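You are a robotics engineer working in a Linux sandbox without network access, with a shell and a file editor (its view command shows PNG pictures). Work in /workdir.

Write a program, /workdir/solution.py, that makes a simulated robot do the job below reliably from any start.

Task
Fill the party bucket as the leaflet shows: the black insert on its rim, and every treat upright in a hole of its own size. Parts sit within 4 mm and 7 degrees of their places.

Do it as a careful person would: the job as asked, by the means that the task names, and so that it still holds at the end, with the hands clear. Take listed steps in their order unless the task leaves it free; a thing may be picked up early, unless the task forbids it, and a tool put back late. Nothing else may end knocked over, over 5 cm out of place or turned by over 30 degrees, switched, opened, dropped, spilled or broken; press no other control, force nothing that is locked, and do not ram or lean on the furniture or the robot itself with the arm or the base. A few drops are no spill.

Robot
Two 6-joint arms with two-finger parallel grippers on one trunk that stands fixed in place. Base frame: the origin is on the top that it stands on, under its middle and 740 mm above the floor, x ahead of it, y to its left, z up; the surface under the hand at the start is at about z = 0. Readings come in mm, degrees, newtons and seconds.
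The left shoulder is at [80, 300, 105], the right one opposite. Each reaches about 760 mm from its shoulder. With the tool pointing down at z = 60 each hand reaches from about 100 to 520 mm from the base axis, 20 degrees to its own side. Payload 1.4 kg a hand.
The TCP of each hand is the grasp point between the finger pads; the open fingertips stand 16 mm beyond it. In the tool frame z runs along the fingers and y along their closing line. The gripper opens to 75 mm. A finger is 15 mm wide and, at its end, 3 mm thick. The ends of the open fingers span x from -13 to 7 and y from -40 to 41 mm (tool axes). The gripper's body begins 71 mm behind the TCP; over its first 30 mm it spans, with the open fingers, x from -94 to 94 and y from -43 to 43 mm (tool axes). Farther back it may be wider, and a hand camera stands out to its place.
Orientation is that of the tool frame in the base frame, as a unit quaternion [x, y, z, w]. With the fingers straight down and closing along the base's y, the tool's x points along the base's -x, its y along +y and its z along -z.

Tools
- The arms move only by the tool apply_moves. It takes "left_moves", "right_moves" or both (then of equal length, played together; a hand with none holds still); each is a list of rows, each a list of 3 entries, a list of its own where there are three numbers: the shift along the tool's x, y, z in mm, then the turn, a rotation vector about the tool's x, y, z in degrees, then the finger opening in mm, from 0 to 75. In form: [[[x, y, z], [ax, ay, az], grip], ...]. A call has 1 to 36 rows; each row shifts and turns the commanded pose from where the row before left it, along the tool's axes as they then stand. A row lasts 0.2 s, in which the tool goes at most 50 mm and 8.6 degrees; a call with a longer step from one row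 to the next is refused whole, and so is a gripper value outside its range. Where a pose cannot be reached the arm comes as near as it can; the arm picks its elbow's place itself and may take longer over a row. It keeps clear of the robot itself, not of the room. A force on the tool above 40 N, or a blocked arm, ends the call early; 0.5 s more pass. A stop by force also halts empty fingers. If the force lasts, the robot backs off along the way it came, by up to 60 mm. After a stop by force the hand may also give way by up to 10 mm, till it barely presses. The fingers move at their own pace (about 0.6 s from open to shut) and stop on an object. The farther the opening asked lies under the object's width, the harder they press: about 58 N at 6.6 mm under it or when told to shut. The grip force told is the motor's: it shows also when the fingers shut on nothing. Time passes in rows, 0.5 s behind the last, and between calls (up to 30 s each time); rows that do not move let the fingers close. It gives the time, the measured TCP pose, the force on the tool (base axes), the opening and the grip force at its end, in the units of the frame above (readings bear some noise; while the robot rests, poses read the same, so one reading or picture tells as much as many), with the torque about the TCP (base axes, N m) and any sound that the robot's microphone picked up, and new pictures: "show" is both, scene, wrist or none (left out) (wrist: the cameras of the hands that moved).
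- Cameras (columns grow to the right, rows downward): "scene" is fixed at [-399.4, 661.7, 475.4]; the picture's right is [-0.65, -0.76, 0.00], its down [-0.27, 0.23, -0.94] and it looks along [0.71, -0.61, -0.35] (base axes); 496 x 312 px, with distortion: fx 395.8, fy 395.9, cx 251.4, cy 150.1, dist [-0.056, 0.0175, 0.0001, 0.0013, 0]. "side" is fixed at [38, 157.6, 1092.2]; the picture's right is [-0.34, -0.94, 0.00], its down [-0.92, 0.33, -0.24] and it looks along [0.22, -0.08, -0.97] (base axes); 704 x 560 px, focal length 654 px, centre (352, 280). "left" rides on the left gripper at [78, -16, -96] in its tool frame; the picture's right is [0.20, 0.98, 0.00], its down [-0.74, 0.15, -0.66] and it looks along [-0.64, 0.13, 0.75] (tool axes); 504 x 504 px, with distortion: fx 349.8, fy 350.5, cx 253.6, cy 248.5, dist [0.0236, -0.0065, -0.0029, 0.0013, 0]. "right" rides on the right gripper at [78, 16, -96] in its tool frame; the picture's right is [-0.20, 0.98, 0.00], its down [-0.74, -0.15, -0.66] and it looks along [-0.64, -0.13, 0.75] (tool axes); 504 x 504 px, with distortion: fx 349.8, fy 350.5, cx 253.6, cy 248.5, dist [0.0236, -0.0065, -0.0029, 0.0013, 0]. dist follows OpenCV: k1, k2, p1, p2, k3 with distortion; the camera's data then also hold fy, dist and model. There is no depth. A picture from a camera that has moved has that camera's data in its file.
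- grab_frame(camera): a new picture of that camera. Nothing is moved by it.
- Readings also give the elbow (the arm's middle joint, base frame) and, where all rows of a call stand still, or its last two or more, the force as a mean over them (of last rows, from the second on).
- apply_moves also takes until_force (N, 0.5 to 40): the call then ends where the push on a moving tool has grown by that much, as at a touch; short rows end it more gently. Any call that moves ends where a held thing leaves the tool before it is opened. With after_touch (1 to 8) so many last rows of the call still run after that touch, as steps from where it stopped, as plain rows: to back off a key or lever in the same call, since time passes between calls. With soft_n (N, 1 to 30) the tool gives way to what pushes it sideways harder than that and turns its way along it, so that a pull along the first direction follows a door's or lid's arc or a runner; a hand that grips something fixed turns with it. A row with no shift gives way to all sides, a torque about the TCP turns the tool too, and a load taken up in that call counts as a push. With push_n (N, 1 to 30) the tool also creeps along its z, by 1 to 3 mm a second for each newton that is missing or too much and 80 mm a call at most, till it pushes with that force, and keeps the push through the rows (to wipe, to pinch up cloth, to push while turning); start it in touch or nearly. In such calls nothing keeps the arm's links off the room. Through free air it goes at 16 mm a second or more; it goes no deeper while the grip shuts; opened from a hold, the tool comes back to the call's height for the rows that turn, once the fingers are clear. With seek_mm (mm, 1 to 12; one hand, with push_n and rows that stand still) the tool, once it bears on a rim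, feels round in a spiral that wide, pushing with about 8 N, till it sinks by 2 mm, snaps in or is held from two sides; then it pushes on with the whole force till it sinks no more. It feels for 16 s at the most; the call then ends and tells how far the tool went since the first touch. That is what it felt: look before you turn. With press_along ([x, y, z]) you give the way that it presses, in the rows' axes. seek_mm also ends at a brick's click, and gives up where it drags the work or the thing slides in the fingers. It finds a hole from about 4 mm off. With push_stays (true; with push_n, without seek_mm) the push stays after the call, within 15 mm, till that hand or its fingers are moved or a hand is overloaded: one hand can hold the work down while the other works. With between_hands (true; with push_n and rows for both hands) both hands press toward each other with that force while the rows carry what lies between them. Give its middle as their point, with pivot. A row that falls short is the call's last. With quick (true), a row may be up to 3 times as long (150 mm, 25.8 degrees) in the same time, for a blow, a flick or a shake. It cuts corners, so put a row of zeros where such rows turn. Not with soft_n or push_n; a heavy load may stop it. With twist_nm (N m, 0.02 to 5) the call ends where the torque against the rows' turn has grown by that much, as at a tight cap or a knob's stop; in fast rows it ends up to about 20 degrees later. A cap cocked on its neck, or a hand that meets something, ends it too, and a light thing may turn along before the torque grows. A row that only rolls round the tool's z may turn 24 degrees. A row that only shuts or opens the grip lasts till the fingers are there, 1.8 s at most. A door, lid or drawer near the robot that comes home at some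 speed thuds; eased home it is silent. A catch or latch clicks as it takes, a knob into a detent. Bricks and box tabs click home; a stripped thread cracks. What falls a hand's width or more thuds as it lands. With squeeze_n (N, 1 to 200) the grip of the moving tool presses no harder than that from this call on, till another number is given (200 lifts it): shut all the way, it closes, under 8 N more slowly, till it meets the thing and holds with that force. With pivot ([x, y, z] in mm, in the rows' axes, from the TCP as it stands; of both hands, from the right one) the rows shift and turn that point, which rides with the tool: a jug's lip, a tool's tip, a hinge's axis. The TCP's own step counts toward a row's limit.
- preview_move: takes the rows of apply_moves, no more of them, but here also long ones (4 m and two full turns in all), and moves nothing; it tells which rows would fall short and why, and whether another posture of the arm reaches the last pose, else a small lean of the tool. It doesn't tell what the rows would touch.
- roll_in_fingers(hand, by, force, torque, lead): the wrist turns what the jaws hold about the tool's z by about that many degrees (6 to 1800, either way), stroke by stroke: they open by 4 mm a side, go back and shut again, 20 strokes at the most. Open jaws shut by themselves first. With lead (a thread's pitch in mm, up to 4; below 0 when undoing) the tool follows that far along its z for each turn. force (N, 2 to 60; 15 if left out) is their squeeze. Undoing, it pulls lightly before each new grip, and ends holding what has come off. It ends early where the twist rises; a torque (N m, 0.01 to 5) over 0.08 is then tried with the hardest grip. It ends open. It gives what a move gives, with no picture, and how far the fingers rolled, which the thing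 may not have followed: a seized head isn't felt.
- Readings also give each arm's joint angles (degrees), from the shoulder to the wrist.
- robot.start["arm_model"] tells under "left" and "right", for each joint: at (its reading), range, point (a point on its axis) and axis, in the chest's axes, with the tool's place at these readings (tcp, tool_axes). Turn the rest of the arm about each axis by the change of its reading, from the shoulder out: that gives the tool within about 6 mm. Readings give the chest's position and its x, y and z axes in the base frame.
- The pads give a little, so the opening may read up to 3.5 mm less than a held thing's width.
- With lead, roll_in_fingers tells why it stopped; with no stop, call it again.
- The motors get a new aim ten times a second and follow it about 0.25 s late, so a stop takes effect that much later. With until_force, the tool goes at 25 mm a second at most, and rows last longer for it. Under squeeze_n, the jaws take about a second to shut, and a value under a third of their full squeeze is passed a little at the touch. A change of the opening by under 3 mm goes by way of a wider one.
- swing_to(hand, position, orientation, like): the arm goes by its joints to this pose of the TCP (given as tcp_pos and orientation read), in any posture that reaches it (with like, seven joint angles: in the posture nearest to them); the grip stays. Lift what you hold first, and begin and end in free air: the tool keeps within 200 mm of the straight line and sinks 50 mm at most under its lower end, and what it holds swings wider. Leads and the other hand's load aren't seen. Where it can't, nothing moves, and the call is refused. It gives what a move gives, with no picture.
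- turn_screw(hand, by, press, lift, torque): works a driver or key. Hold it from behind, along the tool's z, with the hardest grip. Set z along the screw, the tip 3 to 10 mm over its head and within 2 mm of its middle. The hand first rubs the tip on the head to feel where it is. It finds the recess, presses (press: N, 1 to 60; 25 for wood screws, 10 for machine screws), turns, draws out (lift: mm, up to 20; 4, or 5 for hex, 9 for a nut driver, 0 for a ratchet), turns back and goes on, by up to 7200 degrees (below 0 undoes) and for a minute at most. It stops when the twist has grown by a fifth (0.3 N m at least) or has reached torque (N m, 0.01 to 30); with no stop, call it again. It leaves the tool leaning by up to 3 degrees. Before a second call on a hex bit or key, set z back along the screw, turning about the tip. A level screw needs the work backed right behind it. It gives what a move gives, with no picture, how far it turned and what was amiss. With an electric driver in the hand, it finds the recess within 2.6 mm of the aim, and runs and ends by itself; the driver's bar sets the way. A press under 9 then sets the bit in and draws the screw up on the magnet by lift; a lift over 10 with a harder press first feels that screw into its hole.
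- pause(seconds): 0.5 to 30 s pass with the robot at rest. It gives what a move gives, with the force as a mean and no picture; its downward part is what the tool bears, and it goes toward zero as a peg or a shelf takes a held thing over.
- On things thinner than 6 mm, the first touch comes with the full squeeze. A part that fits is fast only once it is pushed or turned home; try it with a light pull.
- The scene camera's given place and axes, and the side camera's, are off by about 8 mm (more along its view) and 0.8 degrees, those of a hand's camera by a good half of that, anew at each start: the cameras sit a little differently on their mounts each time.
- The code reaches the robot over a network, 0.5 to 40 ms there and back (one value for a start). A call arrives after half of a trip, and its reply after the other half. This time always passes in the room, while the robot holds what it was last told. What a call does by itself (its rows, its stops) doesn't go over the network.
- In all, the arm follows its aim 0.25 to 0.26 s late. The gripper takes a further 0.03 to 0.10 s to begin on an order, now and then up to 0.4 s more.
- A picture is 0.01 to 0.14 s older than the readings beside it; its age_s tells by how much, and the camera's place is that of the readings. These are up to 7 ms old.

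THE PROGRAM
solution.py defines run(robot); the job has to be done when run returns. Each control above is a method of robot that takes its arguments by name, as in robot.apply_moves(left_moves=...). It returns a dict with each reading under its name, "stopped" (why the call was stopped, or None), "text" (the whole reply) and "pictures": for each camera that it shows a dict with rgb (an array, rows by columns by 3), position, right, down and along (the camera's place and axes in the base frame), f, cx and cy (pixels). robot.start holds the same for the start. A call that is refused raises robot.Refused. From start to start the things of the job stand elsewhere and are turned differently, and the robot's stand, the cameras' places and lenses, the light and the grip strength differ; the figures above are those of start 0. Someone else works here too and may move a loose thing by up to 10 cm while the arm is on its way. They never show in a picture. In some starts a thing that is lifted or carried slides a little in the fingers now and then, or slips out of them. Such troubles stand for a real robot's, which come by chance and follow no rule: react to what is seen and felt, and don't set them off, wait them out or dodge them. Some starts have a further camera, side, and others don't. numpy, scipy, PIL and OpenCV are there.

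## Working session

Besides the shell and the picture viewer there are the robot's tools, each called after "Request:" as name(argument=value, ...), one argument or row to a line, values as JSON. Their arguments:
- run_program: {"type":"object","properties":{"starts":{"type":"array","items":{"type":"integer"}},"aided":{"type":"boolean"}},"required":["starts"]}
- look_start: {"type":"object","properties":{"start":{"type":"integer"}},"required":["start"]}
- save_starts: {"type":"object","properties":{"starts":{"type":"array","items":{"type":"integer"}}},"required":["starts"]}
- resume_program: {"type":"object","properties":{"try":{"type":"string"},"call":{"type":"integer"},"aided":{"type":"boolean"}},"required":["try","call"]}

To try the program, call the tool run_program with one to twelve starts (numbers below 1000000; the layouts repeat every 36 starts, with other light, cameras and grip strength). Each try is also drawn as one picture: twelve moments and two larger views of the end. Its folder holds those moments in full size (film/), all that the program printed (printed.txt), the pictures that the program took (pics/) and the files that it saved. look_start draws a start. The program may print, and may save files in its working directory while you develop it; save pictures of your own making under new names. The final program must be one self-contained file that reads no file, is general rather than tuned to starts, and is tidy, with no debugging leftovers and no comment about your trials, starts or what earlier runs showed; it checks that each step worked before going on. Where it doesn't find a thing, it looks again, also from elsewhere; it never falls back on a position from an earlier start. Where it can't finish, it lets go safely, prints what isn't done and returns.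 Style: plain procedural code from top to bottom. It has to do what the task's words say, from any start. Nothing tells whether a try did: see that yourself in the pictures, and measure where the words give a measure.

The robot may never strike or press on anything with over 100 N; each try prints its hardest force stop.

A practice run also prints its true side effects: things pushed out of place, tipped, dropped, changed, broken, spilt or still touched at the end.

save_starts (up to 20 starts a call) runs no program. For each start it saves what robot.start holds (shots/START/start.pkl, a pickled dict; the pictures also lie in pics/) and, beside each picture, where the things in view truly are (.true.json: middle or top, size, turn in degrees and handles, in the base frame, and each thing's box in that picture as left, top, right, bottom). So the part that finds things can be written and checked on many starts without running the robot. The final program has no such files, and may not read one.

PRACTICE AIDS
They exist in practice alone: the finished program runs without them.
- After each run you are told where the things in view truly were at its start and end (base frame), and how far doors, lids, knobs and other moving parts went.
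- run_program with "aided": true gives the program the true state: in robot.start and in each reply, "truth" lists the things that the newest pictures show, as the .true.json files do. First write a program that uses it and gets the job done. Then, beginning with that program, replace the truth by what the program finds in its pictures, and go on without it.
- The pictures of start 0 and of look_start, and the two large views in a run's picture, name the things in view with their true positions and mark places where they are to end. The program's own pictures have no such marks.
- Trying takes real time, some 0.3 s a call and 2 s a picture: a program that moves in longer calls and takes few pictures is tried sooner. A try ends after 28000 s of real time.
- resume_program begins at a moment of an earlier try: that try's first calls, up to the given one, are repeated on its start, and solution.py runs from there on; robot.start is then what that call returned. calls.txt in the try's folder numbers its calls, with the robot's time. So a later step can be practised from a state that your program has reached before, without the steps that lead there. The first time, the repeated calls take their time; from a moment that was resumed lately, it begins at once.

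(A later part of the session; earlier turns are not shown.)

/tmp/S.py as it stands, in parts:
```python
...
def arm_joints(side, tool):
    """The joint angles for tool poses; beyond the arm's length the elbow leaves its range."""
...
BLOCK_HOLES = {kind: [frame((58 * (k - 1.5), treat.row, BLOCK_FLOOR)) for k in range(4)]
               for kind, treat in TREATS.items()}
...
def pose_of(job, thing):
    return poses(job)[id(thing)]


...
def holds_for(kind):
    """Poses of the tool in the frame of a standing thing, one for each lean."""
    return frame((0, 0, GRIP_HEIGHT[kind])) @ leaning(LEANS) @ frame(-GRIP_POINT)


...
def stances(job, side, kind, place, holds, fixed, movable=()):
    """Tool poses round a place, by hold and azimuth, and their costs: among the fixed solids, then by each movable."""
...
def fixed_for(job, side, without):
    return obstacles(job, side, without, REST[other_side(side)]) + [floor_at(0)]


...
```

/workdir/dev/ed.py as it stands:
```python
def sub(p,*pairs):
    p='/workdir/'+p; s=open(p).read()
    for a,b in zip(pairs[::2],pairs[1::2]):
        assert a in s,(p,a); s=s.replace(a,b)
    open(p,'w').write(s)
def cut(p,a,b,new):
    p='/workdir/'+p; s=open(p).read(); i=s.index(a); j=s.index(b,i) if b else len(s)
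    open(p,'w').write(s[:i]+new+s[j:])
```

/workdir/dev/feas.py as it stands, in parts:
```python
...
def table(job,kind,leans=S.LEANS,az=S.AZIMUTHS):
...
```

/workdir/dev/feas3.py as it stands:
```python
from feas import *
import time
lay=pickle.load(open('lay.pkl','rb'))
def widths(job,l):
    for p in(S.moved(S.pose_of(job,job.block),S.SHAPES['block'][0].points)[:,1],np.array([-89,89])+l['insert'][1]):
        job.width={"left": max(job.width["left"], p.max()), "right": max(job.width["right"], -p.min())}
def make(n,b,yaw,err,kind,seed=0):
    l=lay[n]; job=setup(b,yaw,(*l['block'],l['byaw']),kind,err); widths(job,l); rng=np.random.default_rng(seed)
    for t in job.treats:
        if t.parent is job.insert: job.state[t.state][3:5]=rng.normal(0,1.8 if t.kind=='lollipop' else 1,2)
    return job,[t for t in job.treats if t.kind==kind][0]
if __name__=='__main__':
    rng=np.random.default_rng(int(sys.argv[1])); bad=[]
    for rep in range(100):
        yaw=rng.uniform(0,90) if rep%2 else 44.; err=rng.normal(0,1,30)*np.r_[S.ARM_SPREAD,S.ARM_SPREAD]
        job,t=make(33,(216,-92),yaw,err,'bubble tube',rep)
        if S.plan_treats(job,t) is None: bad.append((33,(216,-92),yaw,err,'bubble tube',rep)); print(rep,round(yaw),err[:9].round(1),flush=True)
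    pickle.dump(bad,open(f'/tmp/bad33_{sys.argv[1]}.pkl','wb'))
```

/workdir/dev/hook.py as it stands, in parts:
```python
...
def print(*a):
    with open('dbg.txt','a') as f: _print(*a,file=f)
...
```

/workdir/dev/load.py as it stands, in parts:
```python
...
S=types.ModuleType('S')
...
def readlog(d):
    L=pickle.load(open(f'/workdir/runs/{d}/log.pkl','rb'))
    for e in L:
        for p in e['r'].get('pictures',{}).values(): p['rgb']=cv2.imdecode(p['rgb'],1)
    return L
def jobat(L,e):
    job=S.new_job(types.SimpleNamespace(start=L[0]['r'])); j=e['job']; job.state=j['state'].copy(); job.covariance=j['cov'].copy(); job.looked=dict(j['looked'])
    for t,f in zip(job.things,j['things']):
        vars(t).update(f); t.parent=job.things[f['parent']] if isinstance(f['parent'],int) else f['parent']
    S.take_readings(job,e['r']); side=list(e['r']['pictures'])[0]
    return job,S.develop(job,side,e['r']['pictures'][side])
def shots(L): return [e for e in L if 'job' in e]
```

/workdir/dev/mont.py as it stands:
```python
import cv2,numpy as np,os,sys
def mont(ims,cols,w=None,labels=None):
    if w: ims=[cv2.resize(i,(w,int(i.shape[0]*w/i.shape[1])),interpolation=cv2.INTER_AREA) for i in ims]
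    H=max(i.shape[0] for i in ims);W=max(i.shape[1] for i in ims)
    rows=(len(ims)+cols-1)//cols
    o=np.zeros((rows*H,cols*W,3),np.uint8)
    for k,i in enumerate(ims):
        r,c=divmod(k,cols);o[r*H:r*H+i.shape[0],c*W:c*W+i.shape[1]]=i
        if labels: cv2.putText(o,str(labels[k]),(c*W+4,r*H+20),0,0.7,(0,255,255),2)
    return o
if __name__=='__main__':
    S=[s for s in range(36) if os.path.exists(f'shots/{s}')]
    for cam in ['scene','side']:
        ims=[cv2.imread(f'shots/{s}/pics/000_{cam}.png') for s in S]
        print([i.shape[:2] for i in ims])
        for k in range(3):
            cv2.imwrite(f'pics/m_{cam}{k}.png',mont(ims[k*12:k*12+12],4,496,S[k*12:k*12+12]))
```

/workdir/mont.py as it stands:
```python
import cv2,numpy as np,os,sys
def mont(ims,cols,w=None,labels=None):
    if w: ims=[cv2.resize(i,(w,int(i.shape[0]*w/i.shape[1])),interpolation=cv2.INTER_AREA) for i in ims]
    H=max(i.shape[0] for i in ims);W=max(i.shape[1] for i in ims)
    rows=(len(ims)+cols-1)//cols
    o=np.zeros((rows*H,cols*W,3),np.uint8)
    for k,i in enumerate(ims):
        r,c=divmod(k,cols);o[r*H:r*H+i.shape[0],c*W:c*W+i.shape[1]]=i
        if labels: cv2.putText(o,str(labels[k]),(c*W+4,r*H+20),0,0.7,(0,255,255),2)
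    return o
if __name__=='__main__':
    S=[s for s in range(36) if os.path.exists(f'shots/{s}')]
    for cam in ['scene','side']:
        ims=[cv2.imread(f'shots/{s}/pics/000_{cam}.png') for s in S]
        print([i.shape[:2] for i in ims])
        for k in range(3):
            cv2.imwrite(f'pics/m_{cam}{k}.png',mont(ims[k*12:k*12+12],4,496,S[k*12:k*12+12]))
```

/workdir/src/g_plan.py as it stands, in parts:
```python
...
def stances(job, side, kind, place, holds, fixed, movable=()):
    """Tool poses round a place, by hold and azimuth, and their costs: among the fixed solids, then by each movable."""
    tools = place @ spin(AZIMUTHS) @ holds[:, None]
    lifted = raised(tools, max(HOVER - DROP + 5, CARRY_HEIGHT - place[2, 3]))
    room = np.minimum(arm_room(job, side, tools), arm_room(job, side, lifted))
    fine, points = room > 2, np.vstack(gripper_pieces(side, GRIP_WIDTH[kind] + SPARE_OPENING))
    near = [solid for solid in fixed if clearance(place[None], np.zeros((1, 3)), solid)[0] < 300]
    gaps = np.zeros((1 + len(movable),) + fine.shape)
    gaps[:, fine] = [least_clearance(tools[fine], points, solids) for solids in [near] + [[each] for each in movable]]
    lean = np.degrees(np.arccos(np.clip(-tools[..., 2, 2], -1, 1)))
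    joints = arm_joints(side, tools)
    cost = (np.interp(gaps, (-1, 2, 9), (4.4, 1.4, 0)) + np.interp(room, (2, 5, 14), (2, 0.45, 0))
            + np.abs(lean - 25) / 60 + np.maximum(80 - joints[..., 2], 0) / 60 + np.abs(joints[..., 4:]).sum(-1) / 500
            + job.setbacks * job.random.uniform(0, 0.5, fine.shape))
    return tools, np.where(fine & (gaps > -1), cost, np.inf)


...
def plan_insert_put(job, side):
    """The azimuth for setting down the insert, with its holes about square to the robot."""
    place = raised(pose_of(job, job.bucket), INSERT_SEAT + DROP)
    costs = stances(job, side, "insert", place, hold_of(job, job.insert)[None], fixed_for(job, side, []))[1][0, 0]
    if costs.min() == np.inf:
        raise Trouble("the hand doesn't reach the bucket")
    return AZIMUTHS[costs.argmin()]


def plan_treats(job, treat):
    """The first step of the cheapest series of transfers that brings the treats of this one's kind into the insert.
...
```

```bash
cd /workdir/dev && grep -E "^\[" ../runs/029_start249/dbg.txt | cut -c1-150 | tail -28; cat > feas4.py <<'EOF'
from feas import *
L=readlog('029_start249'); es=[e for e in shots(L)]
import re
ns=[int(n) for n in re.findall(r'\[(\d+)\] t=\d+ take \w+ bubble',open('/workdir/runs/029_start249/dbg.txt').read())]
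e=[e for e in es if e['n']<=ns[0]][-1]; job,sh=jobat(L,e); job.width={'left':400.,'right':440.}
print(job.state[:30].round(1)); print([ (t.kind[0],job.state[t.state].round(1)) for t in job.treats if t.parent is job.insert])
leans=np.arange(0,61,2.5); az=np.arange(0,360,2.5)
for (side,k),(p,room,gaps,tools) in table(job,'bubble tube',leans,az).items():
    q=np.minimum(room-2,gaps+1); i,j=np.unravel_index(q.argmax(),q.shape); qq=q[6:21:2,::3]
    print(side,p.round(),'best',q.max().round(1),'lean',leans[i],'room',room[i,j].round(1),'gap',gaps[i,j].round(1),S.arm_joints(side,tools[i,j]).round(),'coarse',qq.max().round(1),(qq>0).sum(1))
for side in S.BASES:
    fixed=S.fixed_for(job,side,[t for t in job.treats if t.kind=='bubble tube'])
    for k in range(4):
        pl=S.pose_of(job,job.block)@S.BLOCK_HOLES['bubble tube'][k]
        print(side,pl[:2,3].round(),np.isfinite(S.stances(job,side,'bubble tube',pl,S.holds_for('bubble tube'),fixed)[1][0]).sum(1))
EOF
OMP_NUM_THREADS=1 python3 feas4.py
```

```text
[6] t=9 search
[17] t=38 take right insert (array([ 295.21, -344.81,   46.78]), 'lean', 25, array([-10., -19., 139.,  35.,  -2.,  -4.]))
[28] t=54 put_insert right
[45] t=84 take right lollipop3 (array([207.38, 224.74,  93.5 ]), 'lean', 40, array([74., 35., 72., 33., -0., -1.]))
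[59] t=104 put_treat right insert 0 172.5
[83] t=143 take left lollipop0 (array([206.84,  58.46,  93.92]), 'lean', 35, array([-49., -13., 126.,  43., -26., -44.]))
[99] t=167 put_treat left insert 3 112.5
[128] t=196 take right lollipop2 (array([208.42, 166.64,  94.28]), 'lean', 30, array([72., 31., 74., 45.,  1.,  1.]))
[143] t=220 put_treat right insert 2 322.5
[164] t=250 take right lollipop1 (array([207.69, 109.18,  94.39]), 'lean', 30, array([70., 18., 92., 39., -2., -4.]))
[179] t=270 put_treat right insert 1 45.0
[214] t=315 take left sweet tube3 (array([273.09, 228.67,  80.49]), 'lean', 30, array([-13., -27., 137.,  43., -13., -22.]))
[230] t=339 put_treat left insert 3 172.5
[251] t=372 take right sweet tube2 (array([272.31, 165.05,  80.16]), 'lean', 35, array([65., 32., 78., 36.,  1.,  0.]))
[267] t=397 put_treat right insert 1 112.5
[290] t=429 take left sweet tube0 (array([267.47,  55.73,  80.3 ]), 'lean', 35, array([-50., -10., 128.,  27.,   2.,   3.]))
[304] t=450 put_treat left insert 0 52.5
[323] t=474 take right sweet tube1 (array([269.66, 108.16,  80.86]), 'lean', 25, array([ 63.,  29.,  79.,  48.,  -5., -12.]))
[337] t=498 put_treat right insert 2 0.0
[358] t=532 take left bubble tube2 (array([335.29, 168.69,  75.56]), 'lean', 34, array([-26., -13., 131.,  27.,   1.,   2.]))
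[371] t=555 put_treat left insert 3 97.5
[390] t=575 take left bubble tube3 (array([335.99, 226.43,  75.59]), 'lean', 34, array([-14., -17., 135.,  29.,  -1.,  -1.]))
[403] t=593 put_treat left insert 2 187.5
[427] t=625 take right bubble tube0 (array([331.39,  52.08,  76.31]), 'lean', 24, array([ 55.,  29.,  80.,  53., -16., -38.]))
[441] t=649 put_treat right insert 0 165.0
[462] t=678 take right bubble tube1 (array([333.7 , 107.71,  75.92]), 'lean', 29, array([ 58.,  33.,  75.,  44., -10., -20.]))
[476] t=699 put_treat right insert 1 0.0
[500] t=743 inspect
[-0.3  0.6 -0.4 -4.3  0.8 -1.3 -9.2 -0.2  4.2 -1.4  6.6  0.8 -0.2  0.1  0.3 -1.   0.4  0.5  1.  -0.8 -1.7  8.9  3.3  2.3 -4.   1.8  3.1 -0.2 -0.2  0.2]
[('l', array([ 0.8,  0.2, -0.1, -2.4, -1.8,  0. ])), ('l', array([ 0.2, -0.3, -0.2,  0.7,  2.3,  0. ])), ('l', array([-0.6,  0.3, -0.2,  2.9,  1.1,  0. ])), ('l', array([ 1. ,  0.4, -0.1,  1.4, -3.2,  0. ])), ('s', array([ 0.2, -0.2, -1.5, -1.4,  0.7,  0. ])), ('s', array([ 0.1, -0. ,  0.4,  0. , -0.1,  0. ])), ('s', array([-0.3, -0.1, -0.5, -0. ,  0.4,  0. ])), ('s', array([ 0.2, -0.2, -0.2, -0.6, -0.5,  0. ]))]
left [ 220. -152.] best 6.1 lean 37.5 room 13.0 gap 5.1 [-67.  25.  60.  60. -15. -19.] coarse 5.4 [0 0 0 0 5 4 3 3]
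left [286. -93.] best 0.1 lean 60.0 room 41.7 gap -0.9 [-47.   9.  92.  33. -45. -34.] coarse -0.2 [0 0 0 0 0 0 0 0]
left [227. -28.] best 10.9 lean 42.5 room 27.8 gap 9.9 [-56.  -4.  98.  48. -20. -23.] coarse 10.9 [ 0  0  4  7  9 11 14 17]
left [162. -86.] best 5.5 lean 60.0 room 8.8 gap 4.5 [-68. -12. 116.  18. -20. -12.] coarse 5.1 [0 0 3 8 9 9 9 9]
right [ 220. -152.] best 10.4 lean 37.5 room 12.4 gap 9.7 [ 30. -28. 111.  69.  25.  38.] coarse 9.6 [ 0  4 10 10  6  4  4  3]
right [286. -93.] best 4.0 lean 27.5 room 6.9 gap 3.0 [ 48.  -2.  89.  74. -19. -43.] coarse 3.7 [0 3 4 3 2 1 0 0]
right [227. -28.] best 6.8 lean 27.5 room 9.6 gap 5.8 [53.  0. 87. 72. 18. 37.] coarse 6.0 [0 4 8 7 6 4 4 3]
right [162. -86.] best 4.4 lean 27.5 room 7.5 gap 3.4 [ 62. -20. 104.  70.   7.  13.] coarse 4.2 [0 6 9 6 2 0 1 1]
left [335.  51.] [14 16 16 16 17 17 17 17]
left [337. 109.] [18 19 20 19 19 19 19 16]
left [338. 167.] [19 20 21 21 21 21 20 14]
left [340. 225.] [20 20 20 20 20 20 20 17]
right [335.  51.] [ 1  6  8  9 10 10 11 11]
right [337. 109.] [ 0  0  7  9 11 12 13 13]
right [338. 167.] [ 0  0  0  0  9 12 14 15]
right [340. 225.] [ 0  0  0  0  0  0  8 10]
```

```bash
cd /workdir/dev && cat > e_tmp.py <<'EOF'
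from ed import *
sub('src/g_plan.py','''    cost = (np.interp(gaps, (-1, 2, 9), (4.4, 1.4, 0)) +''','''    cost = (np.interp(gaps, (-4, -1, 2, 9), (12, 4.4, 1.4, 0)) +''',
'''    return tools, np.where(fine & (gaps > -1), cost, np.inf)''','''    brushing = 1 + min(job.setbacks, 3)  # a treat rocks aside in its hole by this much, where there is no other way
    return tools, np.where(fine & (gaps > -brushing), cost, np.inf)''',
'''"""The azimuth for setting down the insert, with its holes about square to the robot."""''','''"""The azimuth at which the hand sets down the insert most easily."""''')
EOF
python3 e_tmp.py && rm e_tmp.py && cat > feas5.py <<'EOF'
from feas3 import *
bad=sum([pickle.load(open(f,'rb')) for f in sorted(glob.glob('/tmp/bad33_*.pkl')+glob.glob('/tmp/bad_moved*.pkl'))],[])
for c in bad:
    s=''
    for sb in range(4):
        job,t=make(*c); job.setbacks=sb; s+='.' if S.plan_treats(job,t) is not None else 'X'
    print(c[0],np.round(c[1]),round(c[2]),c[4],s)
EOF
OMP_NUM_THREADS=1 python3 feas5.py; ls ../runs/028_start240/pics | head -50 | tr '\n' ' '; sed -n 28,62p ../runs/028_start240/calls.txt | tr '\n' ';'
```

```text
33 [216 -92] 62 bubble tube X...
33 [216 -92] 88 bubble tube X...
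33 [216 -92] 70 bubble tube X...
17 [ 212. -209.] 19 bubble tube XXXX
18 [ 228. -241.] 11 sweet tube XXXX
18 [ 228. -241.] 11 bubble tube XXXX
20 [246. 203.] 11 bubble tube ....
20 [166. 159.] 80 bubble tube X...
28 [194. 184.] 77 bubble tube XX..
000_left.json 000_left.png 000_right.json 000_right.png 000_scene.json 000_scene.png 000_side.json 000_side.png 003_left.json 003_left.png 007_right.json 007_right.png 010_left.json 010_left.png 014_right.json 014_right.png 018_left.json 018_left.png 022_left.json 022_left.png 024_left.json 024_left.png 033_left.json 033_left.png 039_right.json 039_right.png 041_right.json 041_right.png 052_left.json 052_left.png 057_right.json 057_right.png 060_right.json 060_right.png 066_right.json 066_right.png 069_right.json 069_right.png 070_left.json 070_left.png 076_left.json 076_left.png 078_left.json 078_left.png 089_left.json 089_left.png 094_right.json 094_right.png 095_left.json 095_left.png 28 67.5 s apply_moves;29 71.0 s apply_moves;30 71.8 s apply_moves;31 72.9 s apply_moves;32 73.7 s apply_moves;33 74.7 s apply_moves;34 75.4 s apply_moves;35 76.7 s apply_moves;36 77.6 s apply_moves;37 78.6 s apply_moves;38 79.5 s apply_moves;39 80.7 s apply_moves;40 81.8 s apply_moves;41 82.6 s apply_moves;42 86.0 s apply_moves;43 86.9 s apply_moves;44 90.5 s apply_moves;45 91.2 s apply_moves;46 92.4 s apply_moves;47 93.1 s apply_moves;48 94.1 s apply_moves;49 94.9 s apply_moves;50 96.0 s apply_moves;51 97.6 s apply_moves;52 98.4 s apply_moves;53 99.9 s apply_moves;54 101.4 s apply_moves;55 102.2 s apply_moves;56 103.2 s apply_moves;57 107.8 s apply_moves;58 109.2 s apply_moves;59 111.2 s apply_moves;60 111.9 s apply_moves;61 113.6 s apply_moves;62 114.3 s apply_moves;
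```

```bash
cd /workdir/dev && python3 -c "
from load import *
n=['033_left','039_right','041_right','052_left','057_right','060_right']
cv2.imwrite('/tmp/v.png',mont([cv2.rotate(cv2.imread(f'../runs/028_start240/pics/{x}.png'),cv2.ROTATE_180) for x in n],3,None,n))"
```

```text
(no output)
```

View /tmp/v.png

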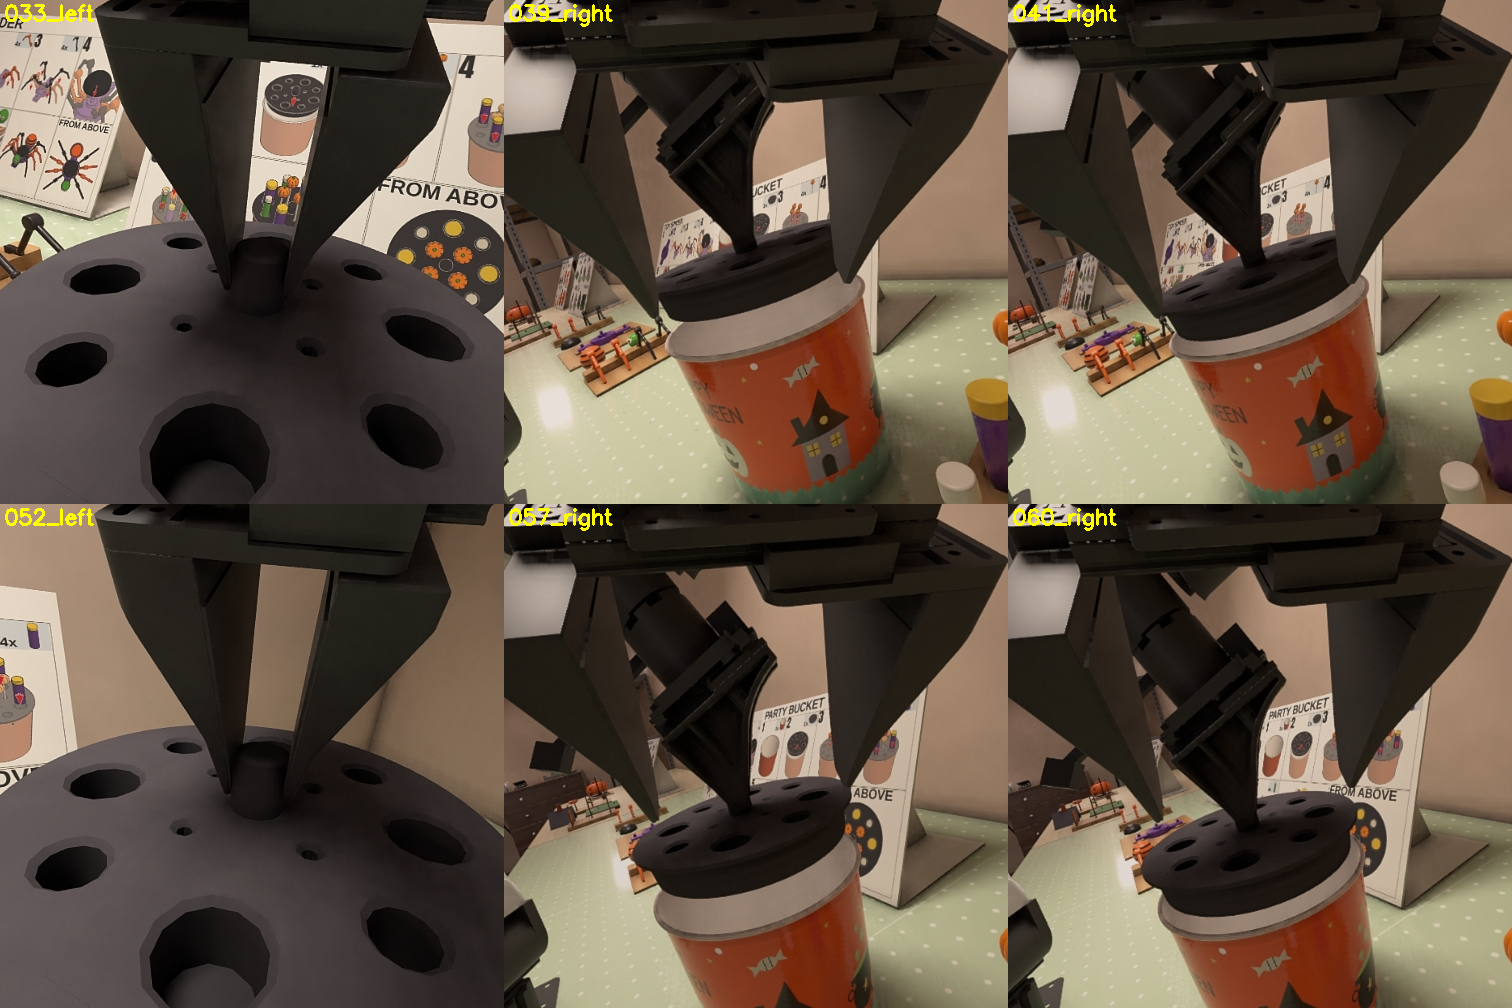

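```bash
cd /workdir && cat src/*.py > solution.py && python3 -c "import ast;ast.parse(open('solution.py').read())" && cp solution.py old/final_$(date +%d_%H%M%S).py && awk 'length>120' solution.py | wc -l
```

```text
0
```

Request:
run_program(
  starts=[8,31,285,321,262,272,279,286,269,253,257,275],
)

```text
start 8: the simulator could not run this start; take another

start 31: the simulator could not run this start; take another

start 285: the program ran to its end; ended at 807 s after 477 calls; force stops 0; side effects: none; picture: runs/030_start285/film.png
truly, at the start (base frame, mm): party bucket middle [217.0, -90.0, 72.0], turned -8.0 degrees; treat insert middle [297.0, -351.0, 25.0], turned 68.0 degrees; sweet tube middle [262.0, 52.0, 45.0], turned -123.0 degrees; sweet tube middle [263.0, 110.0, 45.0], turned -86.0 degrees; sweet tube middle [263.0, 168.0, 45.0], turned -49.0 degrees; sweet tube middle [264.0, 226.0, 45.0], turned -12.0 degrees; bubble tube middle [326.0, 51.0, 43.0], turned 89.0 degrees; bubble tube middle [327.0, 109.0, 43.0], turned 126.0 degrees; bubble tube middle [327.0, 167.0, 43.0], turned 163.0 degrees; bubble tube middle [328.0, 225.0, 43.0], turned -160.0 degrees; pumpkin lollipop middle [198.0, 55.0, 54.0], turned 25.0 degrees; pumpkin lollipop middle [198.0, 113.0, 54.0], turned 62.0 degrees; pumpkin lollipop middle [198.0, 170.0, 54.0], turned 99.0 degrees; pumpkin lollipop middle [198.0, 227.0, 54.0], turned 136.0 degrees; ball of twine middle [241.0, 352.0, 36.0], turned 75.0 degrees; treat block middle [263.0, 139.0, 13.0], turned 89.0 degrees
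truly, at the end (base frame, mm): party bucket middle [215.0, -88.0, 72.0], turned -9.0 degrees; treat insert middle [214.0, -88.0, 144.0], turned 126.0 degrees; sweet tube middle [166.0, -124.0, 163.0], turned -168.0 degrees; sweet tube middle [262.0, -52.0, 163.0], turned -86.0 degrees; sweet tube middle [250.0, -136.0, 163.0], turned -57.0 degrees; sweet tube middle [179.0, -40.0, 163.0], turned -42.0 degrees; bubble tube middle [275.0, -97.0, 161.0], turned 67.0 degrees; bubble tube middle [205.0, -149.0, 161.0], turned 169.0 degrees; bubble tube middle [153.0, -79.0, 161.0], turned 88.0 degrees; bubble tube middle [223.0, -27.0, 161.0], turned 125.0 degrees; pumpkin lollipop middle [186.0, -85.0, 173.0], turned 55.0 degrees; pumpkin lollipop middle [245.0, -92.0, 173.0], turned 39.0 degrees; pumpkin lollipop middle [219.0, -61.0, 173.0], turned 77.0 degrees; pumpkin lollipop middle [209.0, -114.0, 173.0], turned 144.0 degrees; ball of twine middle [241.0, 352.0, 36.0], turned 75.0 degrees; treat block middle [263.0, 139.0, 13.0], turned 89.0 degrees
The insert is on the rim and every treat stands in its hole.

start 321: the program ran to its end; ended at 745 s after 488 calls; force stops 0; side effects: none; picture: runs/030_start321/film.png
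truly, at the start (base frame, mm): party bucket middle [217.0, -90.0, 72.0], turned -8.0 degrees; treat insert middle [297.0, -351.0, 25.0], turned 68.0 degrees; sweet tube middle [262.0, 52.0, 45.0], turned -123.0 degrees; sweet tube middle [263.0, 110.0, 45.0], turned -86.0 degrees; sweet tube middle [263.0, 168.0, 45.0], turned -49.0 degrees; sweet tube middle [264.0, 226.0, 45.0], turned -12.0 degrees; bubble tube middle [326.0, 51.0, 43.0], turned 89.0 degrees; bubble tube middle [327.0, 109.0, 43.0], turned 126.0 degrees; bubble tube middle [327.0, 167.0, 43.0], turned 163.0 degrees; bubble tube middle [328.0, 225.0, 43.0], turned -160.0 degrees; pumpkin lollipop middle [198.0, 55.0, 54.0], turned 25.0 degrees; pumpkin lollipop middle [198.0, 113.0, 54.0], turned 62.0 degrees; pumpkin lollipop middle [198.0, 170.0, 54.0], turned 99.0 degrees; pumpkin lollipop middle [198.0, 227.0, 54.0], turned 136.0 degrees; ball of twine middle [241.0, 352.0, 36.0], turned 75.0 degrees; treat block middle [263.0, 139.0, 13.0], turned 89.0 degrees
truly, at the end (base frame, mm): party bucket middle [214.0, -90.0, 72.0], turned -7.0 degrees; treat insert middle [213.0, -90.0, 144.0], turned 130.0 degrees; sweet tube middle [167.0, -129.0, 163.0], turned -173.0 degrees; sweet tube middle [259.0, -51.0, 163.0], turned -82.0 degrees; sweet tube middle [251.0, -135.0, 163.0], turned -37.0 degrees; sweet tube middle [175.0, -44.0, 163.0], turned -31.0 degrees; bubble tube middle [275.0, -95.0, 161.0], turned 78.0 degrees; bubble tube middle [208.0, -152.0, 161.0], turned 167.0 degrees; bubble tube middle [218.0, -28.0, 161.0], turned 99.0 degrees; bubble tube middle [152.0, -85.0, 161.0], turned 129.0 degrees; pumpkin lollipop middle [186.0, -89.0, 173.0], turned 52.0 degrees; pumpkin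 lollipop middle [213.0, -119.0, 173.0], turned 43.0 degrees; pumpkin lollipop middle [214.0, -61.0, 173.0], turned 65.0 degrees; pumpkin lollipop middle [241.0, -94.0, 173.0], turned 125.0 degrees; ball of twine middle [241.0, 352.0, 36.0], turned 75.0 degrees; treat block middle [263.0, 139.0, 13.0], turned 89.0 degrees
The insert is on the rim and every treat stands in its hole.

start 262: the program ran to its end; ended at 767 s after 491 calls; force stops 0; side effects: none; picture: runs/030_start262/film.png
truly, at the start (base frame, mm): party bucket middle [241.0, 76.0, 72.0], turned 149.0 degrees; treat insert middle [258.0, 378.0, 25.0], turned -78.0 degrees; sweet tube middle [263.0, -43.0, 45.0], turned 64.0 degrees; sweet tube middle [269.0, -101.0, 45.0], turned 101.0 degrees; sweet tube middle [274.0, -159.0, 45.0], turned 138.0 degrees; sweet tube middle [280.0, -217.0, 45.0], turned 175.0 degrees; bubble tube middle [199.0, -50.0, 43.0], turned -84.0 degrees; bubble tube middle [205.0, -107.0, 43.0], turned -47.0 degrees; bubble tube middle [210.0, -165.0, 43.0], turned -10.0 degrees; bubble tube middle [216.0, -223.0, 43.0], turned 27.0 degrees; pumpkin lollipop middle [327.0, -39.0, 54.0], turned -148.0 degrees; pumpkin lollipop middle [333.0, -97.0, 54.0], turned -111.0 degrees; pumpkin lollipop middle [340.0, -153.0, 54.0], turned -75.0 degrees; pumpkin lollipop middle [345.0, -210.0, 54.0], turned -38.0 degrees; leaflet middle [547.0, 233.0, 133.0], turned -98.0 degrees; ball of twine middle [232.0, -313.0, 36.0], turned -87.0 degrees
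truly, at the end (base frame, mm): party bucket middle [242.0, 74.0, 72.0], turned 151.0 degrees; treat insert middle [242.0, 72.0, 144.0], turned -113.0 degrees; sweet tube middle [265.0, 128.0, 163.0], turned 28.0 degrees; sweet tube middle [297.0, 49.0, 163.0], turned 125.0 degrees; sweet tube middle [186.0, 95.0, 163.0], turned 123.0 degrees; sweet tube middle [220.0, 17.0, 163.0], turned -169.0 degrees; bubble tube middle [266.0, 16.0, 161.0], turned -91.0 degrees; bubble tube middle [300.0, 96.0, 161.0], turned -45.0 degrees; bubble tube middle [219.0, 130.0, 161.0], turned 5.0 degrees; bubble tube middle [185.0, 49.0, 161.0], turned 79.0 degrees; pumpkin lollipop middle [217.0, 62.0, 173.0], turned -125.0 degrees; pumpkin lollipop middle [233.0, 101.0, 173.0], turned -132.0 degrees; pumpkin lollipop middle [268.0, 82.0, 173.0], turned -66.0 degrees; pumpkin lollipop middle [255.0, 44.0, 173.0], turned 9.0 degrees; ball of twine middle [232.0, -313.0, 36.0], turned -87.0 degrees; leaflet middle [547.0, 233.0, 133.0], turned -98.0 degrees
The insert is on the rim and every treat stands in its hole.

start 272: the program ran to its end; ended at 719 s after 467 calls; force stops 0; side effects: none; picture: runs/030_start272/film.png
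truly, at the start (base frame, mm): party bucket middle [260.0, 131.0, 72.0], turned -149.0 degrees; treat insert middle [270.0, 390.0, 25.0], turned -81.0 degrees; sweet tube middle [332.0, -42.0, 45.0], turned 66.0 degrees; sweet tube middle [341.0, -99.0, 45.0], turned 103.0 degrees; sweet tube middle [349.0, -157.0, 45.0], turned 140.0 degrees; sweet tube middle [357.0, -214.0, 45.0], turned 177.0 degrees; bubble tube middle [269.0, -51.0, 43.0], turned -82.0 degrees; bubble tube middle [277.0, -108.0, 43.0], turned -45.0 degrees; bubble tube middle [286.0, -166.0, 43.0], turned -8.0 degrees; bubble tube middle [294.0, -223.0, 43.0], turned 29.0 degrees; pumpkin lollipop middle [396.0, -34.0, 54.0], turned -146.0 degrees; pumpkin lollipop middle [405.0, -92.0, 54.0], turned -109.0 degrees; pumpkin lollipop middle [414.0, -148.0, 54.0], turned -72.0 degrees; pumpkin lollipop middle [422.0, -204.0, 54.0], turned -35.0 degrees; ball of twine middle [260.0, -324.0, 36.0], turned -86.0 degrees; leaflet middle [567.0, 281.0, 133.0], turned -99.0 degrees
truly, at the end (base frame, mm): party bucket middle [255.0, 132.0, 72.0], turned -146.0 degrees; treat insert middle [254.0, 133.0, 144.0], turned -141.0 degrees; sweet tube middle [292.0, 87.0, 163.0], turned 52.0 degrees; sweet tube middle [216.0, 179.0, 163.0], turned 119.0 degrees; sweet tube middle [301.0, 170.0, 163.0], turned -174.0 degrees; sweet tube middle [207.0, 95.0, 163.0], turned -159.0 degrees; bubble tube middle [261.0, 195.0, 161.0], turned -52.0 degrees; bubble tube middle [316.0, 127.0, 161.0], turned 15.0 degrees; bubble tube middle [193.0, 139.0, 161.0], turned 53.0 degrees; bubble tube middle [248.0, 72.0, 161.0], turned 75.0 degrees; pumpkin lollipop middle [256.0, 161.0, 173.0], turned -157.0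 degrees; pumpkin lollipop middle [225.0, 137.0, 173.0], turned -102.0 degrees; pumpkin lollipop middle [282.0, 128.0, 173.0], turned -63.0 degrees; pumpkin lollipop middle [250.0, 102.0, 173.0], turned 11.0 degrees; ball of twine middle [260.0, -324.0, 36.0], turned -86.0 degrees; leaflet middle [567.0, 281.0, 133.0], turned -99.0 degrees
The insert is on the rim and every treat stands in its hole.

start 279: the program ran to its end; ended at 790 s after 499 calls; force stops 0; side effects: none; picture: runs/030_start279/film.png
truly, at the start (base frame, mm): party bucket middle [251.0, 133.0, 72.0], turned 173.0 degrees; treat insert middle [330.0, 352.0, 25.0], turned -84.0 degrees; sweet tube middle [258.0, -1.0, 45.0], turned 58.0 degrees; sweet tube middle [258.0, -59.0, 45.0], turned 95.0 degrees; sweet tube middle [258.0, -117.0, 45.0], turned 132.0 degrees; sweet tube middle [258.0, -175.0, 45.0], turned 169.0 degrees; bubble tube middle [194.0, -1.0, 43.0], turned -90.0 degrees; bubble tube middle [194.0, -59.0, 43.0], turned -53.0 degrees; bubble tube middle [194.0, -117.0, 43.0], turned -16.0 degrees; bubble tube middle [194.0, -175.0, 43.0], turned 21.0 degrees; pumpkin lollipop middle [322.0, -3.0, 54.0], turned -154.0 degrees; pumpkin lollipop middle [323.0, -61.0, 54.0], turned -117.0 degrees; pumpkin lollipop middle [324.0, -118.0, 54.0], turned -80.0 degrees; pumpkin lollipop middle [324.0, -175.0, 54.0], turned -43.0 degrees; leaflet middle [565.0, 276.0, 133.0], turned -87.0 degrees; ball of twine middle [253.0, -313.0, 36.0], turned -77.0 degrees
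truly, at the end (base frame, mm): party bucket middle [251.0, 132.0, 72.0], turned 173.0 degrees; treat insert middle [250.0, 132.0, 144.0], turned -137.0 degrees; sweet tube middle [206.0, 91.0, 163.0], turned 48.0 degrees; sweet tube middle [291.0, 88.0, 163.0], turned 100.0 degrees; sweet tube middle [209.0, 176.0, 163.0], turned 136.0 degrees; sweet tube middle [294.0, 172.0, 163.0], turned 152.0 degrees; bubble tube middle [247.0, 70.0, 161.0], turned -47.0 degrees; bubble tube middle [188.0, 134.0, 161.0], turned -71.0 degrees; bubble tube middle [312.0, 129.0, 161.0], turned 41.0 degrees; bubble tube middle [253.0, 193.0, 161.0], turned 25.0 degrees; pumpkin lollipop middle [251.0, 160.0, 173.0], turned 166.0 degrees; pumpkin lollipop middle [249.0, 103.0, 173.0], turned -119.0 degrees; pumpkin lollipop middle [278.0, 132.0, 173.0], turned -59.0 degrees; pumpkin lollipop middle [223.0, 133.0, 173.0], turned -16.0 degrees; ball of twine middle [253.0, -313.0, 36.0], turned -77.0 degrees; leaflet middle [565.0, 276.0, 133.0], turned -87.0 degrees
The insert is on the rim and every treat stands in its hole.

start 286: the program ran to its end; ended at 755 s after 485 calls; force stops 0; side effects: none; picture: runs/030_start286/film.png
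truly, at the start (base frame, mm): party bucket middle [249.0, 127.0, 72.0], turned -172.0 degrees; treat insert middle [276.0, 401.0, 25.0], turned -48.0 degrees; sweet tube middle [172.0, -39.0, 45.0], turned 64.0 degrees; sweet tube middle [178.0, -96.0, 45.0], turned 101.0 degrees; sweet tube middle [184.0, -154.0, 45.0], turned 138.0 degrees; sweet tube middle [190.0, -212.0, 45.0], turned 175.0 degrees; bubble tube middle [108.0, -45.0, 43.0], turned -84.0 degrees; bubble tube middle [114.0, -103.0, 43.0], turned -47.0 degrees; bubble tube middle [120.0, -161.0, 43.0], turned -10.0 degrees; bubble tube middle [126.0, -218.0, 43.0], turned 27.0 degrees; pumpkin lollipop middle [235.0, -34.0, 54.0], turned -148.0 degrees; pumpkin lollipop middle [242.0, -91.0, 54.0], turned -111.0 degrees; pumpkin lollipop middle [249.0, -148.0, 54.0], turned -74.0 degrees; pumpkin lollipop middle [255.0, -205.0, 54.0], turned -37.0 degrees; leaflet middle [548.0, 334.0, 133.0], turned -90.0 degrees; ball of twine middle [245.0, -310.0, 36.0], turned -96.0 degrees
truly, at the end (base frame, mm): party bucket middle [249.0, 126.0, 72.0], turned -171.0 degrees; treat insert middle [248.0, 125.0, 144.0], turned -115.0 degrees; sweet tube middle [195.0, 151.0, 163.0], turned 93.0 degrees; sweet tube middle [223.0, 71.0, 163.0], turned 122.0 degrees; sweet tube middle [303.0, 100.0, 163.0], turned -171.0 degrees; sweet tube middle [273.0, 179.0, 163.0], turned -164.0 degrees; bubble tube middle [306.0, 146.0, 161.0], turned 27.0 degrees; bubble tube middle [269.0, 66.0, 161.0], turned -34.0 degrees; bubble tube middle [227.0, 183.0, 161.0], turned 19.0 degrees; bubble tube middle [190.0, 104.0, 161.0], turned 130.0 degrees; pumpkin lollipop middle [278.0, 135.0, 173.0], turned -120.0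 degrees; pumpkin lollipop middle [240.0, 151.0, 173.0], turned -83.0 degrees; pumpkin lollipop middle [259.0, 99.0, 173.0], turned -53.0 degrees; pumpkin lollipop middle [221.0, 117.0, 173.0], turned -39.0 degrees; ball of twine middle [245.0, -310.0, 36.0], turned -96.0 degrees; leaflet middle [548.0, 334.0, 133.0], turned -90.0 degrees
The insert is on the rim and every treat stands in its hole.

start 269: the program ran to its end; ended at 800 s after 489 calls; force stops 0; side effects: none; picture: runs/030_start269/film.png
truly, at the start (base frame, mm): party bucket middle [276.0, -185.0, 72.0], turned 172.0 degrees; treat insert middle [211.0, 60.0, 25.0], turned -45.0 degrees; sweet tube middle [294.0, -335.0, 45.0], turned 53.0 degrees; sweet tube middle [289.0, -393.0, 45.0], turned 90.0 degrees; sweet tube middle [284.0, -451.0, 45.0], turned 127.0 degrees; sweet tube middle [280.0, -509.0, 45.0], turned 164.0 degrees; bubble tube middle [230.0, -330.0, 43.0], turned -95.0 degrees; bubble tube middle [225.0, -388.0, 43.0], turned -58.0 degrees; bubble tube middle [221.0, -446.0, 43.0], turned -21.0 degrees; bubble tube middle [216.0, -503.0, 43.0], turned 16.0 degrees; pumpkin lollipop middle [357.0, -342.0, 54.0], turned -159.0 degrees; pumpkin lollipop middle [354.0, -400.0, 54.0], turned -122.0 degrees; pumpkin lollipop middle [350.0, -457.0, 54.0], turned -85.0 degrees; pumpkin lollipop middle [345.0, -514.0, 54.0], turned -48.0 degrees; long leg middle [369.0, 306.0, 37.0], turned -90.0 degrees; long leg middle [323.0, 306.0, 37.0], turned -90.0 degrees
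truly, at the end (base frame, mm): party bucket middle [276.0, -185.0, 72.0], turned 172.0 degrees; treat insert middle [276.0, -186.0, 144.0], turned -80.0 degrees; sweet tube middle [286.0, -246.0, 163.0], turned 91.0 degrees; sweet tube middle [217.0, -197.0, 163.0], turned 121.0 degrees; sweet tube middle [335.0, -176.0, 163.0], turned 173.0 degrees; sweet tube middle [266.0, -127.0, 163.0], turned -106.0 degrees; bubble tube middle [327.0, -222.0, 161.0], turned -155.0 degrees; bubble tube middle [312.0, -135.0, 161.0], turned -5.0 degrees; bubble tube middle [241.0, -237.0, 161.0], turned 31.0 degrees; bubble tube middle [225.0, -151.0, 161.0], turned 46.0 degrees; pumpkin lollipop middle [294.0, -164.0, 173.0], turned -143.0 degrees; pumpkin lollipop middle [299.0, -203.0, 173.0], turned -78.0 degrees; pumpkin lollipop middle [257.0, -209.0, 173.0], turned -18.0 degrees; pumpkin lollipop middle [251.0, -168.0, 173.0], turned 4.0 degrees; short leg middle [277.0, 314.0, 35.0], turned -90.0 degrees; long leg middle [323.0, 306.0, 37.0], turned -90.0 degrees
The insert is on the rim and every treat stands in its hole.

start 253: the program ran to its end; ended at 777 s after 474 calls; force stops 0; side effects: none; picture: runs/030_start253/film.png
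truly, at the start (base frame, mm): party bucket middle [335.0, 130.0, 72.0], turned -167.0 degrees; treat insert middle [272.0, 408.0, 25.0], turned -67.0 degrees; sweet tube middle [281.0, -39.0, 45.0], turned 76.0 degrees; sweet tube middle [299.0, -94.0, 45.0], turned 113.0 degrees; sweet tube middle [316.0, -149.0, 45.0], turned 150.0 degrees; sweet tube middle [334.0, -204.0, 45.0], turned -173.0 degrees; bubble tube middle [220.0, -58.0, 43.0], turned -72.0 degrees; bubble tube middle [238.0, -113.0, 43.0], turned -35.0 degrees; bubble tube middle [255.0, -169.0, 43.0], turned 2.0 degrees; bubble tube middle [273.0, -224.0, 43.0], turned 39.0 degrees; pumpkin lollipop middle [342.0, -21.0, 54.0], turned -136.0 degrees; pumpkin lollipop middle [361.0, -76.0, 54.0], turned -99.0 degrees; pumpkin lollipop middle [379.0, -130.0, 54.0], turned -62.0 degrees; pumpkin lollipop middle [397.0, -184.0, 54.0], turned -25.0 degrees; ball of twine middle [246.0, -352.0, 36.0], turned -73.0 degrees; treat block middle [308.0, -121.0, 13.0], turned -72.0 degrees
truly, at the end (base frame, mm): party bucket middle [333.0, 130.0, 72.0], turned -166.0 degrees; treat insert middle [332.0, 130.0, 144.0], turned -121.0 degrees; sweet tube middle [363.0, 182.0, 163.0], turned 140.0 degrees; sweet tube middle [384.0, 100.0, 163.0], turned 139.0 degrees; sweet tube middle [281.0, 161.0, 163.0], turned 175.0 degrees; sweet tube middle [302.0, 78.0, 163.0], turned -131.0 degrees; bubble tube middle [317.0, 190.0, 161.0], turned -69.0 degrees; bubble tube middle [392.0, 145.0, 161.0], turned 43.0 degrees; bubble tube middle [272.0, 114.0, 161.0], turned 58.0 degrees; bubble tube middle [347.0, 70.0, 161.0], turned 78.0 degrees; pumpkin lollipop middle [340.0, 100.0, 173.0], turned -154.0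 degrees; pumpkin lollipop middle [362.0, 138.0, 173.0], turned -80.0 degrees; pumpkin lollipop middle [327.0, 158.0, 173.0], turned -43.0 degrees; pumpkin lollipop middle [306.0, 125.0, 173.0], turned 15.0 degrees; ball of twine middle [246.0, -352.0, 36.0], turned -73.0 degrees; treat block middle [308.0, -121.0, 13.0], turned -72.0 degrees
The insert is on the rim and every treat stands in its hole.

start 257: the program ran to its end; ended at 799 s after 498 calls; force stops 0; side effects: none; picture: runs/030_start257/film.png
truly, at the start (base frame, mm): party bucket middle [271.0, 119.0, 72.0], turned -163.0 degrees; treat insert middle [334.0, 400.0, 25.0], turned -90.0 degrees; sweet tube middle [191.0, -39.0, 45.0], turned 51.0 degrees; sweet tube middle [184.0, -96.0, 45.0], turned 88.0 degrees; sweet tube middle [177.0, -154.0, 45.0], turned 125.0 degrees; sweet tube middle [170.0, -211.0, 45.0], turned 162.0 degrees; bubble tube middle [128.0, -31.0, 43.0], turned -97.0 degrees; bubble tube middle [121.0, -88.0, 43.0], turned -60.0 degrees; bubble tube middle [113.0, -146.0, 43.0], turned -23.0 degrees; bubble tube middle [106.0, -203.0, 43.0], turned 14.0 degrees; pumpkin lollipop middle [254.0, -48.0, 54.0], turned -161.0 degrees; pumpkin lollipop middle [248.0, -106.0, 54.0], turned -124.0 degrees; pumpkin lollipop middle [242.0, -163.0, 54.0], turned -87.0 degrees; pumpkin lollipop middle [235.0, -219.0, 54.0], turned -50.0 degrees; ball of twine middle [285.0, -359.0, 36.0], turned -106.0 degrees; leaflet middle [612.0, 366.0, 133.0], turned -87.0 degrees
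truly, at the end (base frame, mm): party bucket middle [269.0, 119.0, 72.0], turned -161.0 degrees; treat insert middle [268.0, 119.0, 144.0], turned -149.0 degrees; sweet tube middle [319.0, 150.0, 163.0], turned 89.0 degrees; sweet tube middle [299.0, 68.0, 163.0], turned 104.0 degrees; sweet tube middle [216.0, 88.0, 163.0], turned 162.0 degrees; sweet tube middle [238.0, 170.0, 163.0], turned -175.0 degrees; bubble tube middle [253.0, 59.0, 161.0], turned -157.0 degrees; bubble tube middle [208.0, 135.0, 161.0], turned -7.0 degrees; bubble tube middle [328.0, 105.0, 161.0], turned 52.0 degrees; bubble tube middle [283.0, 179.0, 161.0], turned 21.0 degrees; pumpkin lollipop middle [240.0, 124.0, 173.0], turned -139.0 degrees; pumpkin lollipop middle [295.0, 111.0, 173.0], turned -109.0 degrees; pumpkin lollipop middle [276.0, 146.0, 173.0], turned -74.0 degrees; pumpkin lollipop middle [261.0, 92.0, 173.0], turned -21.0 degrees; ball of twine middle [285.0, -359.0, 36.0], turned -106.0 degrees; treat block middle [180.0, -125.0, 13.0], turned -97.0 degrees
The insert is on the rim and every treat stands in its hole.

start 275: the program ran to its end; ended at 836 s after 523 calls; force stops 0; side effects: none; picture: runs/030_start275/film.png
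truly, at the start (base frame, mm): party bucket middle [280.0, 125.0, 72.0], turned -171.0 degrees; treat insert middle [231.0, 352.0, 25.0], turned -101.0 degrees; sweet tube middle [241.0, -39.0, 45.0], turned 69.0 degrees; sweet tube middle [252.0, -95.0, 45.0], turned 106.0 degrees; sweet tube middle [263.0, -152.0, 45.0], turned 143.0 degrees; sweet tube middle [275.0, -209.0, 45.0], turned -180.0 degrees; bubble tube middle [178.0, -51.0, 43.0], turned -79.0 degrees; bubble tube middle [189.0, -108.0, 43.0], turned -42.0 degrees; bubble tube middle [200.0, -165.0, 43.0], turned -5.0 degrees; bubble tube middle [212.0, -222.0, 43.0], turned 32.0 degrees; pumpkin lollipop middle [304.0, -28.0, 54.0], turned -143.0 degrees; pumpkin lollipop middle [316.0, -84.0, 54.0], turned -106.0 degrees; pumpkin lollipop middle [328.0, -140.0, 54.0], turned -69.0 degrees; pumpkin lollipop middle [339.0, -196.0, 54.0], turned -32.0 degrees; leaflet middle [525.0, 237.0, 133.0], turned -86.0 degrees; ball of twine middle [240.0, -330.0, 36.0], turned -119.0 degrees
truly, at the end (base frame, mm): party bucket middle [278.0, 127.0, 72.0], turned -171.0 degrees; treat insert middle [277.0, 127.0, 144.0], turned -109.0 degrees; sweet tube middle [334.0, 108.0, 163.0], turned 113.0 degrees; sweet tube middle [221.0, 147.0, 163.0], turned 106.0 degrees; sweet tube middle [297.0, 184.0, 163.0], turned 150.0 degrees; sweet tube middle [257.0, 70.0, 163.0], turned -173.0 degrees; bubble tube middle [221.0, 100.0, 161.0], turned 169.0 degrees; bubble tube middle [304.0, 72.0, 161.0], turned -35.0 degrees; bubble tube middle [333.0, 155.0, 161.0], turned 9.0 degrees; bubble tube middle [250.0, 183.0, 161.0], turned 37.0 degrees; pumpkin lollipop middle [303.0, 138.0, 173.0], turned -127.0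 degrees; pumpkin lollipop middle [291.0, 100.0, 173.0], turned -99.0 degrees; pumpkin lollipop middle [264.0, 156.0, 173.0], turned -46.0 degrees; pumpkin lollipop middle [251.0, 113.0, 173.0], turned 5.0 degrees; ball of twine middle [240.0, -330.0, 36.0], turned -119.0 degrees; leaflet middle [525.0, 237.0, 133.0], turned -86.0 degrees
The insert is on the rim and every treat stands in its hole.
```

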